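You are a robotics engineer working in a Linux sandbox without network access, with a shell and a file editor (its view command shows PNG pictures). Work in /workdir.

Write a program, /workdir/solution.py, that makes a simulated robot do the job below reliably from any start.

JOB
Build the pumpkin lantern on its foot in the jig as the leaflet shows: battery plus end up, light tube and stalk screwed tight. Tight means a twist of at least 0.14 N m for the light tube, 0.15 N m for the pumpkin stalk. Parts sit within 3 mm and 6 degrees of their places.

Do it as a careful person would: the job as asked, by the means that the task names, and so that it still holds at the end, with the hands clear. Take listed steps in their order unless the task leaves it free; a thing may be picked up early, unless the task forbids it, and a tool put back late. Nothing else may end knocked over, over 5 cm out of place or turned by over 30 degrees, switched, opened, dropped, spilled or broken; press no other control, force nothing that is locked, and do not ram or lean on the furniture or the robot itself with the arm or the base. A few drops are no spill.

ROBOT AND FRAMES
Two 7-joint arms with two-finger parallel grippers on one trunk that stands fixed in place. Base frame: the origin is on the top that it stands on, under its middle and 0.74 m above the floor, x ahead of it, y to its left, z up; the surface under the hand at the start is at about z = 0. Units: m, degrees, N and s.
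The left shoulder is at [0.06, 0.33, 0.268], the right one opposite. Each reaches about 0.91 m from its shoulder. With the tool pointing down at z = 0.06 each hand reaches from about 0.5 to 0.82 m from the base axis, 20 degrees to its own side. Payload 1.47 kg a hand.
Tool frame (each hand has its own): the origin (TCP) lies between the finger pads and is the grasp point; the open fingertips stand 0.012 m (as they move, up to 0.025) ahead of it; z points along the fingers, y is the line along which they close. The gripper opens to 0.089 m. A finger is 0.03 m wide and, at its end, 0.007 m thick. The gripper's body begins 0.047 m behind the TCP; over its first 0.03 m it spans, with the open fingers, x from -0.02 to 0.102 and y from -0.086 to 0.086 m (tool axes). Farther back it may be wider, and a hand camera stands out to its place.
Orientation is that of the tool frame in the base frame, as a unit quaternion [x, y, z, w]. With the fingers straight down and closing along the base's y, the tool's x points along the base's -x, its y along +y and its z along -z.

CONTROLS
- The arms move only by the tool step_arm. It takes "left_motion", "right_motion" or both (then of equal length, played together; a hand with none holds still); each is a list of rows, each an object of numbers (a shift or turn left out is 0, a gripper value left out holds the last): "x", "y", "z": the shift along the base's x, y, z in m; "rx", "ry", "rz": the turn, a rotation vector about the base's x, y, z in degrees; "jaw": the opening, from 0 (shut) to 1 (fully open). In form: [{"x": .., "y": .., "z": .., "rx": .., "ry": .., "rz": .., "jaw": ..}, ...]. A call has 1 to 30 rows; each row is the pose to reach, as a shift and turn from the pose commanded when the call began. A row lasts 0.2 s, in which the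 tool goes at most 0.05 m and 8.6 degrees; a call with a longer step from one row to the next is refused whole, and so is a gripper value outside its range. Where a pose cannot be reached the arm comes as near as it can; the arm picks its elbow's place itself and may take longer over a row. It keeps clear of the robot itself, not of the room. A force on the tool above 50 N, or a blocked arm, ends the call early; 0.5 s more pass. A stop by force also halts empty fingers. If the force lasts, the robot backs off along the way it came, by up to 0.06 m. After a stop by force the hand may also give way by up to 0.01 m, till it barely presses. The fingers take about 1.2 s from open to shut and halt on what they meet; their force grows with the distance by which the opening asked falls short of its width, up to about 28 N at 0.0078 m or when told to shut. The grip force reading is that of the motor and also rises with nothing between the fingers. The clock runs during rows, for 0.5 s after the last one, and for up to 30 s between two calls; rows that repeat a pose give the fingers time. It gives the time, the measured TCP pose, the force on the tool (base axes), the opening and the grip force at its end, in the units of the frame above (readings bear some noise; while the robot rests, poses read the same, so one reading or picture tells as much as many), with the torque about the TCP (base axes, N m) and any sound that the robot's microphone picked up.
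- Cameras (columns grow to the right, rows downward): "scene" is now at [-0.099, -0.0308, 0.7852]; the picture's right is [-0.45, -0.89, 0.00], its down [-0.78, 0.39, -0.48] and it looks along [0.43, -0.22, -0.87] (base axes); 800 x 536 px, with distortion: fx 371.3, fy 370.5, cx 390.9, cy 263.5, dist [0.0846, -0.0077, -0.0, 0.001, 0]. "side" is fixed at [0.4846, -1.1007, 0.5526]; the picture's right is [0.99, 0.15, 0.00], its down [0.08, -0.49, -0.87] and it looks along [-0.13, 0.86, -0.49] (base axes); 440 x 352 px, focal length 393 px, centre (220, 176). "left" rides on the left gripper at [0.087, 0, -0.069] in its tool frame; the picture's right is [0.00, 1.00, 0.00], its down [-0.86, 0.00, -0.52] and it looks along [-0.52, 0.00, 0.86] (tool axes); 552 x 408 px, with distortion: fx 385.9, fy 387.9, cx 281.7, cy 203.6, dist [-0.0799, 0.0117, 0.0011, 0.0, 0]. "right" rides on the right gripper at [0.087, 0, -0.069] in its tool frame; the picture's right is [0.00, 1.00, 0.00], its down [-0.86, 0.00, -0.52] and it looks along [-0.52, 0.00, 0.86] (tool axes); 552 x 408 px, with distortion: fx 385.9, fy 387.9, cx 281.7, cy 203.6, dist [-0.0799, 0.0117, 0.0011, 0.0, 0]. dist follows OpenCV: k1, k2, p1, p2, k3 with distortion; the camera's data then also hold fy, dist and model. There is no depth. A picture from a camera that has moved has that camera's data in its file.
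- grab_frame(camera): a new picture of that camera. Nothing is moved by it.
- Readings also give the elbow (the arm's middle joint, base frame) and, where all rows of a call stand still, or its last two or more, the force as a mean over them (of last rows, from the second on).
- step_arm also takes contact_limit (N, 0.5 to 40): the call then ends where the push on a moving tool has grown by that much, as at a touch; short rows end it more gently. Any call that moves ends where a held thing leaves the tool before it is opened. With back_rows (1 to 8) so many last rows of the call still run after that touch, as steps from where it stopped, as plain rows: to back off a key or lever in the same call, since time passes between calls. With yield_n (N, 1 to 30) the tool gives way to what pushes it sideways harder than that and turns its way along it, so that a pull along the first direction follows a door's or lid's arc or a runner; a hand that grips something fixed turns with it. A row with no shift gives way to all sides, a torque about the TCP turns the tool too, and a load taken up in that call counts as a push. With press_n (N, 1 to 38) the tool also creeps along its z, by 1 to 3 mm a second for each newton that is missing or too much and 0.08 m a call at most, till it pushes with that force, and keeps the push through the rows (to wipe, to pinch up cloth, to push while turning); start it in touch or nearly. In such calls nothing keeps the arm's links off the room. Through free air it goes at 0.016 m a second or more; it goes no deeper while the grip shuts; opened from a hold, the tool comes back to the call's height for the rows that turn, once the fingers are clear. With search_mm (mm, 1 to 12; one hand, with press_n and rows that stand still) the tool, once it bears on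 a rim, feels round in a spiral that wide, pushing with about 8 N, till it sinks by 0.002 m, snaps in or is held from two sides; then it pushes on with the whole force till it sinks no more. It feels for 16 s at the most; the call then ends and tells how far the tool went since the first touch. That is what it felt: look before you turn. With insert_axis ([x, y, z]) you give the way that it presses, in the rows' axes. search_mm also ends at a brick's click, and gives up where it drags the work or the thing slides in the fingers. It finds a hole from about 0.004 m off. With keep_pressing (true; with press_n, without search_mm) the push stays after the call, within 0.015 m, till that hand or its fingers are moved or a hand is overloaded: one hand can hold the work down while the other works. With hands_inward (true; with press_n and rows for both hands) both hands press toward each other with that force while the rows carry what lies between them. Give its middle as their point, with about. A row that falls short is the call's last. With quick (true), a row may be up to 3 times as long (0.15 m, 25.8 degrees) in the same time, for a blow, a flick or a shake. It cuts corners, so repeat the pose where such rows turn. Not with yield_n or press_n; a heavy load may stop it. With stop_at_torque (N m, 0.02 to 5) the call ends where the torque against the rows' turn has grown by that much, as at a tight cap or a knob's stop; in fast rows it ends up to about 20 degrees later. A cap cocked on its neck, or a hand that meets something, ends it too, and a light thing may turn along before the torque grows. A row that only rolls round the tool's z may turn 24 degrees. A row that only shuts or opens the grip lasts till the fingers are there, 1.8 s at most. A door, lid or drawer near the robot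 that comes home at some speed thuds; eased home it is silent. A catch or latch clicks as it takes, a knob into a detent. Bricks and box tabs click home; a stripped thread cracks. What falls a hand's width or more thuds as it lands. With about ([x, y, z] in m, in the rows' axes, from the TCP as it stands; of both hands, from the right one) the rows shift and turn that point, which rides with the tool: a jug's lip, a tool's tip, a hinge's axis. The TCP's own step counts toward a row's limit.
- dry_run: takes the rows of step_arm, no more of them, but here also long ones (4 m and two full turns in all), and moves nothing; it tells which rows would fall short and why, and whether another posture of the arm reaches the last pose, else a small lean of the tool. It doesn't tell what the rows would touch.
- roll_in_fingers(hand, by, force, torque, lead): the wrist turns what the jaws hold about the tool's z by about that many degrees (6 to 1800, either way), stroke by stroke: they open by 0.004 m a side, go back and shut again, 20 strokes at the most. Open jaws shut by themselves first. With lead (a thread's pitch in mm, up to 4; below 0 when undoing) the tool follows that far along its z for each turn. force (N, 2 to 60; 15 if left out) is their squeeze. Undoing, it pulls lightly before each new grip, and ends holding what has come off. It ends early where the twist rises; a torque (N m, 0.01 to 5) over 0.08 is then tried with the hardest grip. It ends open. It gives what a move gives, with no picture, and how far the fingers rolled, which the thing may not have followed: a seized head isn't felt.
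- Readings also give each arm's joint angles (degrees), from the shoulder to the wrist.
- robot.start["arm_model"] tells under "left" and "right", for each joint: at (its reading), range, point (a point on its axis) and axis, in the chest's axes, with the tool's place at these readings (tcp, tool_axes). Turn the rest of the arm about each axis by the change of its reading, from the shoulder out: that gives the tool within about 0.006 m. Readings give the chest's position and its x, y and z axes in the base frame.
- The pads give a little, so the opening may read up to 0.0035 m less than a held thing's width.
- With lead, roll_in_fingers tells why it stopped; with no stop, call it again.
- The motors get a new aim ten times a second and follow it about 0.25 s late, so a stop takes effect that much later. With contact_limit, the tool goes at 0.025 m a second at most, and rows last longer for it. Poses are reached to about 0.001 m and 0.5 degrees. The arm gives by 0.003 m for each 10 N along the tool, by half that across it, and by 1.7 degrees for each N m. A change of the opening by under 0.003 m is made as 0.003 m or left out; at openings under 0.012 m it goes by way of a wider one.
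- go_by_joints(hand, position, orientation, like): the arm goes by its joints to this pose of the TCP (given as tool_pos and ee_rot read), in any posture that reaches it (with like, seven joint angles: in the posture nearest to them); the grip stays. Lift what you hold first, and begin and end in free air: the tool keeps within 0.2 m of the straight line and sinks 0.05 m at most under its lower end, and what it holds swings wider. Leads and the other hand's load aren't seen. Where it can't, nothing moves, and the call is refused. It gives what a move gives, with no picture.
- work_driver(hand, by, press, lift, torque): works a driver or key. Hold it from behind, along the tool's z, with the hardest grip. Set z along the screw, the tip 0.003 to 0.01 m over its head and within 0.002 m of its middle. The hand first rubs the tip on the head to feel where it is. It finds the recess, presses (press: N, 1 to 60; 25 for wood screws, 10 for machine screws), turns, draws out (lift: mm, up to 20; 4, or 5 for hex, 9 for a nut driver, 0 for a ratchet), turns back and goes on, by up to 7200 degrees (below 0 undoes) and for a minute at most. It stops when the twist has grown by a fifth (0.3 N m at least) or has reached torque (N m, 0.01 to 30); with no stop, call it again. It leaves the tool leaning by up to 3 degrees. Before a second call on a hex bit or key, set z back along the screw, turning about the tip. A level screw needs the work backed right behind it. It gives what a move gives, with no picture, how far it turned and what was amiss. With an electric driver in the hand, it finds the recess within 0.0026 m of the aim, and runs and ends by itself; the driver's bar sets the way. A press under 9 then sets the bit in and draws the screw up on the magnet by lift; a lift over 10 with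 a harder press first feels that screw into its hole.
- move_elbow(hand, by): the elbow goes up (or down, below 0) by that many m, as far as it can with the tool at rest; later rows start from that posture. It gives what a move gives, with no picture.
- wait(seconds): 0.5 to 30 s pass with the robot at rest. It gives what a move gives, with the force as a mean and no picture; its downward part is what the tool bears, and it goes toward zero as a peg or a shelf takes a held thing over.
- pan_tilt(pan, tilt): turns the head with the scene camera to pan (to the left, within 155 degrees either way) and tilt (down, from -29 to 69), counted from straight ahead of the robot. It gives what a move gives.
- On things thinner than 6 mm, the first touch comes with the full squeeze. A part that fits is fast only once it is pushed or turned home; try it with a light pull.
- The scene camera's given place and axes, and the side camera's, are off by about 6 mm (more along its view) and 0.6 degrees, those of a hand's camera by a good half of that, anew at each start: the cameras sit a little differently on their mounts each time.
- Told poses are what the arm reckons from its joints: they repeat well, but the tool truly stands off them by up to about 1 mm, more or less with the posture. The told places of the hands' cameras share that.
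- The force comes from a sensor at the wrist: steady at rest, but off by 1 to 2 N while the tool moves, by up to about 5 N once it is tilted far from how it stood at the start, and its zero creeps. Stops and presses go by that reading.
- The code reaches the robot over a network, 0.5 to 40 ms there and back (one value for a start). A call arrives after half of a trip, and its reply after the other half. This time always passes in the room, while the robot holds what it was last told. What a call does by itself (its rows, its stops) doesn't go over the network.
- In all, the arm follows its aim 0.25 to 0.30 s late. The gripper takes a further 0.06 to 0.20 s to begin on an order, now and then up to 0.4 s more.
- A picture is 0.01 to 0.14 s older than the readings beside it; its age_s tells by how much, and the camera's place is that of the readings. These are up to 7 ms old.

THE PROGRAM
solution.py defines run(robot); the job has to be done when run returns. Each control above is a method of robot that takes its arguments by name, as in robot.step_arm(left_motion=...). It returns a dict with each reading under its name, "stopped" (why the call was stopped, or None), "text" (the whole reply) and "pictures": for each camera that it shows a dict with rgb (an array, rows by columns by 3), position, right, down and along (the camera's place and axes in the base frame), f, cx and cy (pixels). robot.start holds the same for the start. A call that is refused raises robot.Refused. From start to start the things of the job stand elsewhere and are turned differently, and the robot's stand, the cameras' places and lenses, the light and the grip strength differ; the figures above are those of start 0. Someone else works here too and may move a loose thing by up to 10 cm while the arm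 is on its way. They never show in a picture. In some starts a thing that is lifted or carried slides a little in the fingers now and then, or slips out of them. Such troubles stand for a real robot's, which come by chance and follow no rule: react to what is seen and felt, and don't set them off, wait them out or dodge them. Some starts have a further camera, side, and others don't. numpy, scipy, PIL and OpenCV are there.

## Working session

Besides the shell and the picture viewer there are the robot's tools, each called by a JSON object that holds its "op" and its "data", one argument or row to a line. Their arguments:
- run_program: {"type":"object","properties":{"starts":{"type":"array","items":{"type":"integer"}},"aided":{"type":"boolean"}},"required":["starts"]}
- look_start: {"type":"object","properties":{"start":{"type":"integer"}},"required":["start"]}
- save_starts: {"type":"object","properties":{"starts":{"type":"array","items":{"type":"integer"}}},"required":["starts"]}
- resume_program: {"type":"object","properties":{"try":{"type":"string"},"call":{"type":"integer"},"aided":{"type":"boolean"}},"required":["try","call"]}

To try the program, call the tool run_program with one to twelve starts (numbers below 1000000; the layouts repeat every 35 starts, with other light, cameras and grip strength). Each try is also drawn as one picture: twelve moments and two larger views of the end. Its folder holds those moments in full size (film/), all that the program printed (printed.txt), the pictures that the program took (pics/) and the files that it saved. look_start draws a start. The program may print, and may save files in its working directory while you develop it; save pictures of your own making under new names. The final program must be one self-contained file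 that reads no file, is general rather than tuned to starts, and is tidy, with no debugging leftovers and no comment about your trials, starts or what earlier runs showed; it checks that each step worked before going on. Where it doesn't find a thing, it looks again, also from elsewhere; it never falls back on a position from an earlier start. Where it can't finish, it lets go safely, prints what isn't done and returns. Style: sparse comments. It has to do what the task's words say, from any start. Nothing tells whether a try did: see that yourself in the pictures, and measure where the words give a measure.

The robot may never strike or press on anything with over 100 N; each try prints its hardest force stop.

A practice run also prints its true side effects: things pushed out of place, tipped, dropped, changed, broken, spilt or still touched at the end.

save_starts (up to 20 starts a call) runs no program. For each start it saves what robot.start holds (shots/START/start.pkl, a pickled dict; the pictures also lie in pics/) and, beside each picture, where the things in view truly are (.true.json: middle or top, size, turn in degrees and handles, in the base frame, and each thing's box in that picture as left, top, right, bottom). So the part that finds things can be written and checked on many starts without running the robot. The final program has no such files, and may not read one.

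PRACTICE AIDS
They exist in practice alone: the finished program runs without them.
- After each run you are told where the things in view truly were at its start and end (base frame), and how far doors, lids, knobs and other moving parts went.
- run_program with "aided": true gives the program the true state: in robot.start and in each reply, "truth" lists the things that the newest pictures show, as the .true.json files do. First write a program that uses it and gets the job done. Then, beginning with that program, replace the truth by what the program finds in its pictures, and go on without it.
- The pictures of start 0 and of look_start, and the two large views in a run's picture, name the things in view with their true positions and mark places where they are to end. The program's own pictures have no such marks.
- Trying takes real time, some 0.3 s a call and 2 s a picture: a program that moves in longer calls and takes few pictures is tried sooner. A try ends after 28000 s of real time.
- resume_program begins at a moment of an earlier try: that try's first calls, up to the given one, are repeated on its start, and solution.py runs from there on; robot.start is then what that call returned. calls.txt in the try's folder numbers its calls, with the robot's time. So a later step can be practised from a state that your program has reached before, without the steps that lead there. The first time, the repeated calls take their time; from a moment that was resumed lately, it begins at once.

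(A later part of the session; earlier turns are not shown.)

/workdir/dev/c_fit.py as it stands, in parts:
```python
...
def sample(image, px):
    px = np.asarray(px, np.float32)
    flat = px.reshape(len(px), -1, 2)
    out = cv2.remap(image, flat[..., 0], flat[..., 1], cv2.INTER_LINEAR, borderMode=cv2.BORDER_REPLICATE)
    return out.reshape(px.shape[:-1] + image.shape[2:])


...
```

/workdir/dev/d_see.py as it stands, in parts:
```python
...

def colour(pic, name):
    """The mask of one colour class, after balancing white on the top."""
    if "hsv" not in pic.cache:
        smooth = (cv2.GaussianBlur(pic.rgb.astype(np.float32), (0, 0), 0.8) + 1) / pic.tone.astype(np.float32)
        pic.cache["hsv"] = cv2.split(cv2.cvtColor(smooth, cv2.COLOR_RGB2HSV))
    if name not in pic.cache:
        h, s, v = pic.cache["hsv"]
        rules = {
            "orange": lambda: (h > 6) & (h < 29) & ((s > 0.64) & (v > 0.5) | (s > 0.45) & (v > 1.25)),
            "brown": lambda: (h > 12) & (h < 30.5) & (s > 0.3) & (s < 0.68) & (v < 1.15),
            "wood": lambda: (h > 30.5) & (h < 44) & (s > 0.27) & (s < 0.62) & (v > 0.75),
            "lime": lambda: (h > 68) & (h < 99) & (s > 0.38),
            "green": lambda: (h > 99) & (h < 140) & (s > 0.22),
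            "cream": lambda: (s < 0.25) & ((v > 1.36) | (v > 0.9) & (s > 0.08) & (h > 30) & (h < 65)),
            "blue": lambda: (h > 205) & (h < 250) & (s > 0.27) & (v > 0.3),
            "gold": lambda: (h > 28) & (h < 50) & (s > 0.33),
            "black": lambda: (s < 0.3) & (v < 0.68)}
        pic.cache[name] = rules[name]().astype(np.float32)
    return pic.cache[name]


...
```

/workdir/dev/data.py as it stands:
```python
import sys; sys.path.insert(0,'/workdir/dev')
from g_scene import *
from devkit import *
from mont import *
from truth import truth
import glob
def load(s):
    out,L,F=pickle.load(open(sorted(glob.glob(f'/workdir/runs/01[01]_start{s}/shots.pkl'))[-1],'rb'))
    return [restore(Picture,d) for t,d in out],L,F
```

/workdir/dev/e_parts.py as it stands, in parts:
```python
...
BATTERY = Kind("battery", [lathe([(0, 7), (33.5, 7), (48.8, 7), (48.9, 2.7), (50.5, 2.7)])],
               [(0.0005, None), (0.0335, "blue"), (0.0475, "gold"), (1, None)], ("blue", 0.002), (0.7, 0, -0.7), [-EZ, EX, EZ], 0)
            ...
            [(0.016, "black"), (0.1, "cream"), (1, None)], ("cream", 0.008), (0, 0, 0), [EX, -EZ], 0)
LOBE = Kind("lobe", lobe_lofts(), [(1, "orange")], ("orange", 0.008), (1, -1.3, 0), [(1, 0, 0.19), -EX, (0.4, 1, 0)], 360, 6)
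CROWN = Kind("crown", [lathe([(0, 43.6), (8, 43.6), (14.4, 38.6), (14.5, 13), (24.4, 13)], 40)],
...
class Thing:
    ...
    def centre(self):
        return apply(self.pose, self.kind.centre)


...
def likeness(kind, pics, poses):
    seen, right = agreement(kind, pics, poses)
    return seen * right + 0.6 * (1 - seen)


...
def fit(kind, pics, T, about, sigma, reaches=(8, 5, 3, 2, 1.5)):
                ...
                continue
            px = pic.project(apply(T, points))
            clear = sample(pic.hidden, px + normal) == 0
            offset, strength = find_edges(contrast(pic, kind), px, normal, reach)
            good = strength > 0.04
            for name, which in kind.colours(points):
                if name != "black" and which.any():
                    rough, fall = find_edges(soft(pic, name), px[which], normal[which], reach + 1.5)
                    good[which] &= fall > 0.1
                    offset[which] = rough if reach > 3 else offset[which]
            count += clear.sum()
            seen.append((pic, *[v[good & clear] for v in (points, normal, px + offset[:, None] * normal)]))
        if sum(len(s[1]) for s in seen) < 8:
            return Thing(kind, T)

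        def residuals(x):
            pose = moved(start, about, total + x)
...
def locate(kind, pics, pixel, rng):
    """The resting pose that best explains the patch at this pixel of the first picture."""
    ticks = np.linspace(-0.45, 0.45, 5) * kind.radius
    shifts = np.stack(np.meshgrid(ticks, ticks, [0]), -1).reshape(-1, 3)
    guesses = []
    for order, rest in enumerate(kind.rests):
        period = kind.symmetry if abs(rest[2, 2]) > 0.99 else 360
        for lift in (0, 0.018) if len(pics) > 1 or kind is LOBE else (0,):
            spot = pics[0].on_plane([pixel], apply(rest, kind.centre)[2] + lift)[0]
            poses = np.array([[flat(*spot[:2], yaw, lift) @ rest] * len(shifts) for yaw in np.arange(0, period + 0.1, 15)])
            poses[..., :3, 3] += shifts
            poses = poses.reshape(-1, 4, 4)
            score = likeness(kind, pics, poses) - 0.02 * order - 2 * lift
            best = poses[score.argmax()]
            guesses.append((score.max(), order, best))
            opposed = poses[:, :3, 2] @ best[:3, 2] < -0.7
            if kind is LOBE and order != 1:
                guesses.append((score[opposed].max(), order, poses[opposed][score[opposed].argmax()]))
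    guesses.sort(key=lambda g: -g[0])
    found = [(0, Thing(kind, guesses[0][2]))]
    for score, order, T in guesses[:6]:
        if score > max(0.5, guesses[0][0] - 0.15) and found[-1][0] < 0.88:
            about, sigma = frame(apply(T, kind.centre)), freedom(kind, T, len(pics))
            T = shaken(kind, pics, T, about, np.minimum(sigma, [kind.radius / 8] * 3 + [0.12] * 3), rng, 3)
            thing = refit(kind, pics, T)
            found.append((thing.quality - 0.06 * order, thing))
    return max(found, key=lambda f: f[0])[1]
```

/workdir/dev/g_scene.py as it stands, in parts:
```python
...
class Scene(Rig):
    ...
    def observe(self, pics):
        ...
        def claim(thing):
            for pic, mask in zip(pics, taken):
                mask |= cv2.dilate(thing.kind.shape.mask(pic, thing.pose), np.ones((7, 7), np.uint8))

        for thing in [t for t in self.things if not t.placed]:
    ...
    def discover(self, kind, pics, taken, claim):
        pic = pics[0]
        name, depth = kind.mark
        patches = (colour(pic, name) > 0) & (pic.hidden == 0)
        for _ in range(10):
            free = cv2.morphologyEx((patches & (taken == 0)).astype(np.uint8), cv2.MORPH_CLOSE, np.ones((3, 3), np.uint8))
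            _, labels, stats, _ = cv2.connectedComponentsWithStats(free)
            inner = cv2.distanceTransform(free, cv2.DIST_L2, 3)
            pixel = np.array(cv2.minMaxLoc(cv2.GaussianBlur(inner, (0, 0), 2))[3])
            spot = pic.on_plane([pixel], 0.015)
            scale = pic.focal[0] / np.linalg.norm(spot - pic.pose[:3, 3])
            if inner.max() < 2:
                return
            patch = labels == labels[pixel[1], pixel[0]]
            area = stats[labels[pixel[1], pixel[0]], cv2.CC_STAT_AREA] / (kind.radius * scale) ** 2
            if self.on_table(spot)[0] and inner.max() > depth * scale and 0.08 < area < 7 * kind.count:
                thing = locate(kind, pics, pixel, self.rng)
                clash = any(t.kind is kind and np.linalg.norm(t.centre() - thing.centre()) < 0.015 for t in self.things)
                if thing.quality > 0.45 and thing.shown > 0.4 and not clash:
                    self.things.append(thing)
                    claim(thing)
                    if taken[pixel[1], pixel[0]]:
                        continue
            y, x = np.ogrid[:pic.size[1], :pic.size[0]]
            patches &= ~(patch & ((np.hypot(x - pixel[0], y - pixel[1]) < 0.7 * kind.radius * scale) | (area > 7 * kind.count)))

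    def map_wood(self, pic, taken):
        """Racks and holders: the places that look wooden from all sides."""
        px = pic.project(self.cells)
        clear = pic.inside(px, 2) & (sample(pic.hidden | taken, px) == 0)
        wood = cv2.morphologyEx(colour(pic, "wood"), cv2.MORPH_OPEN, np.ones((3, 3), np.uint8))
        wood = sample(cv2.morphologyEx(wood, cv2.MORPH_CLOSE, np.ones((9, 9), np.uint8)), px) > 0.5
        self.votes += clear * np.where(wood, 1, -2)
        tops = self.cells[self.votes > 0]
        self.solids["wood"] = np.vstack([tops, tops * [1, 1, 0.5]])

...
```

View /tmp/a.png

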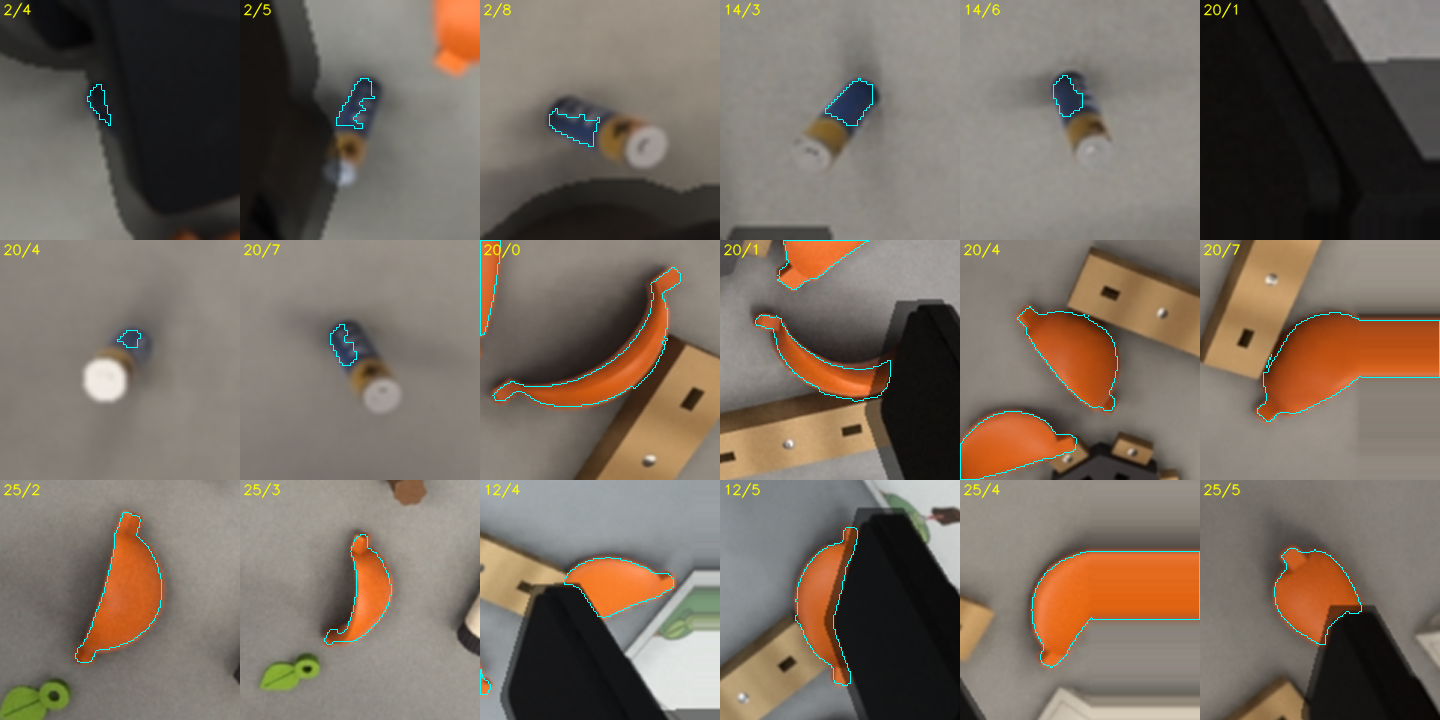

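```bash
cd /workdir/dev; python - <<'E'
s=open('e_parts.py').read()
s=s.replace("[(1, 0, 0.19), -EX, (0.4, 1, 0)]","[(1, 0, 0.19), (-0.64, 0.77, 0), -EX]")
s=s.replace("if kind is LOBE and order != 1:","if kind is LOBE and order < 2:")
s=s.replace("""            score = likeness(kind, pics, poses) - 0.02 * order - 2 * lift
            best = poses[score.argmax()]
            guesses.append((score.max(), order, best))""","""            odds = (0.04 * order + 3 * lift) * (3 if len(pics) == 1 else 1)
            score = likeness(kind, pics, poses) - odds / 3
            best = poses[score.argmax()]
            guesses.append((score.max(), odds, best))""")
s=s.replace("guesses.append((score[opposed].max(), order,","guesses.append((score[opposed].max(), odds,")
s=s.replace("for score, order, T in guesses[:6]:","for score, odds, T in guesses[:6]:").replace("thing.quality - 0.06 * order","thing.quality - odds").replace("found = [(0, Thing","found = [(-1, Thing")
s=s.replace("good[which] &= fall > 0.1","good[which] &= fall > 0.15")
open('e_parts.py','w').write(s)
s=open('d_see.py').read()
s=s.replace('"blue": lambda: (h > 205) & (h < 250) & (s > 0.27) & (v > 0.3),','"blue": lambda: closed((h > 205) & (h < 255) & (s > 0.2) & (v > 0.22), 9),')
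s=s.replace('"gold": lambda: (h > 28) & (h < 50) & (s > 0.33),','"gold": lambda: closed((h > 26) & (h < 52) & (s > 0.3), 7),')
s=s.replace('''def colour(pic''','''def closed(mask, size):
    return cv2.morphologyEx(mask.astype(np.uint8), cv2.MORPH_CLOSE, cv2.getStructuringElement(cv2.MORPH_ELLIPSE, (size, size)))


def colour(pic''')
open('d_see.py','w').write(s)
s=open('g_scene.py').read()
s=s.replace("free = cv2.morphologyEx((patches & (taken == 0)).astype(np.uint8), cv2.MORPH_CLOSE, np.ones((3, 3), np.uint8))","free = closed(patches & (taken == 0), 3)")
s=s.replace("wood = sample(cv2.morphologyEx(wood, cv2.MORPH_CLOSE, np.ones((9, 9), np.uint8)), px) > 0.5","wood = sample(closed(wood, 11), px) > 0")
s=s.replace("""                clash = any(t.kind is kind and np.linalg.norm(t.centre() - thing.centre()) < 0.015 for t in self.things)
                if thing.quality > 0.45 and thing.shown > 0.4 and not clash:""","""                if kind is BATTERY and DEBUG: print(spot,thing.quality,thing.shown,thing.centre())
                if thing.quality > 0.45 and thing.shown > 0.4:""")
s=s.replace("""        for pic, mask in zip(pics, taken):
            self.map_wood(pic, mask)
""","""        self.things.sort(key=lambda t: -t.placed - t.quality * t.shown)
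        self.things = [t for i, t in enumerate(self.things) if t.placed or not any(
            u.kind is t.kind and np.linalg.norm(u.centre() - t.centre()) < 0.02 for u in self.things[:i])]
        for pic, mask in zip(pics, taken):
            self.map_wood(pic, mask)
""")
s=s.replace("#<<<","DEBUG=True\n#<<<")
open('g_scene.py','w').write(s)
E
python t_det.py 1 10 2 12 14 20 25
```

```text
[[0.41 0.29 0.02]] 0.8018112138990979 0.9999999750442502 [0.41 0.3  0.02]
[[0.41 0.3  0.02]] 0.0 0.0 [0.41 0.3  0.03]
[[0.41 0.29 0.02]] 0.9787953843362003 0.5260358685324703 [0.41 0.29 0.02]
1 time 7.1 8 wood 2382
 batt 1mm q0.98 t0/0; lobe 1mm q0.95 t101/79 x11; lobe 4mm q0.93 t96/86 x6; lobe 1mm q0.97 t101/79 x11; lobe 1mm q0.97 t101/79 x11; lobe 1mm q0.96 t102/79 x12; lobe 2mm q0.94 t100/79 x10; crow 2mm q0.97 t0/0; leaf 2mm q0.93 t0/0; ligh 1mm q0.90 t90/90; stal 1mm q0.89 t0/0;
  extra []
[[0.52 0.16 0.02]] 0.7559321300607279 0.9999999761486434 [0.54 0.16 0.01]
10 time 7.2 8 wood 2740
 batt 2mm q0.76 t0/0; lobe 2mm q0.98 t101/79 x11; lobe 2mm q0.98 t101/79 x11; lobe 3mm q0.77 t101/79 x11; lobe 1mm q0.92 t101/101 x11; lobe 1mm q0.97 t101/79 x11; lobe 9mm q0.81 t91/101 x129; crow 2mm q0.97 t0/0; leaf 3mm q0.82 t180/0; ligh 2mm q0.87 t90/90; stal 2mm q0.83 t0/0;
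  extra []
[[ 0.08 -0.    0.02]] 0.7155620120527719 0.8915995933895136 [ 0.08 -0.01  0.03]
2 time 5.4 9 wood 2654
 batt 2mm q0.72 t0/0; lobe 2mm q0.96 t101/79 x11; lobe 5mm q0.92 t101/101 x11; lobe 2mm q0.95 t100/79 x10; lobe 2mm q0.96 t100/79 x10; lobe 2mm q0.86 t94/86 x4; lobe 4mm q0.80 t100/79 x10; crow 4mm q0.98 t0/0; leaf 1mm q0.97 t0/0; ligh 3mm q0.69 t90/90; stal 3mm q0.89 t0/0;
  extra [('stalk', array([ 0.66, -0.77,  0.01]), np.float64(0.61)), ('stalk', array([ 0.08, -0.81,  0.02]), np.float64(0.54)), ('stalk', array([0.13, 0.56, 0.02]), np.float64(0.59))]
[[0.4  0.11 0.02]] 0.6134015431814237 0.9999999752949287 [0.4  0.1  0.02]
12 time 3.9 7 wood 2674
 batt 3mm q0.83 t0/0; lobe 2mm q0.92 t101/79 x11; lobe 2mm q0.97 t101/79 x11; lobe 2mm q0.95 t102/79 x12; lobe 2mm q0.88 t102/79 x12; lobe 1mm q0.93 t101/79 x11; lobe 22mm q0.73 t101/101 x11; crow 2mm q0.98 t0/0; leaf 2mm q0.70 t180/0; ligh 1mm q0.90 t0/0; stal 3mm q0.85 t0/0;
  extra []
[[ 0.04 -0.16  0.02]] 0.56946529737 0.999999975004371 [ 0.04 -0.16  0.02]
14 time 5.1 9 wood 2650
 batt 1mm q0.57 t0/0; lobe 3mm q0.97 t102/79 x12; lobe 4mm q0.92 t101/79 x11; lobe 3mm q0.93 t100/79 x10; lobe 3mm q0.97 t101/79 x11; lobe 3mm q0.97 t101/79 x11; lobe 1mm q0.98 t101/79 x11; crow 3mm q0.97 t0/0; leaf 3mm q0.97 t0/0; ligh 1mm q0.94 t90/90; stal 3mm q0.90 t0/0;
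  extra [('stalk', array([ 0.34, -0.8 ,  0.01]), np.float64(0.53)), ('stalk', array([-0.18,  0.18,  0.01]), np.float64(0.56))]
[[0.43 0.49 0.02]] 0.0 0.0 [0.42 0.49 0.02]
[[0.43 0.49 0.02]] 0.45605740915856924 0.999999973221136 [0.42 0.49 0.02]
20 time 4.4 8 wood 2644
 batt 2mm q0.46 t0/0; lobe 2mm q0.95 t100/79 x10; lobe 2mm q0.90 t89/90 x127; lobe 1mm q0.95 t101/79 x11; lobe 2mm q0.98 t101/79 x11; lobe 2mm q0.96 t101/79 x11; lobe 2mm q0.97 t101/79 x11; crow 1mm q0.99 t0/0; leaf 2mm q0.98 t0/0; ligh 2mm q0.92 t90/90; stal 2mm q0.75 t0/0;
  extra []
[[0.49 0.25 0.02]] 0.686019818765843 0.9999999741032721 [0.49 0.25 0.02]
25 time 4.9 8 wood 2652
 batt 4mm q0.71 t0/0; lobe 3mm q0.93 t101/79 x11; lobe 2mm q0.93 t101/79 x11; lobe 2mm q0.95 t101/79 x11; lobe 2mm q0.93 t102/79 x12; lobe 2mm q0.92 t90/90 x127; lobe 3mm q0.97 t101/101 x11; crow 4mm q0.98 t0/0; leaf 2mm q0.95 t0/0; ligh 0mm q0.87 t90/90; stal 3mm q0.95 t0/0;
  extra [('stalk', array([ 0.04, -0.46,  0.01]), np.float64(0.5)), ('stalk', array([ 0.01, -0.5 ,  0.02]), np.float64(0.5))]
```

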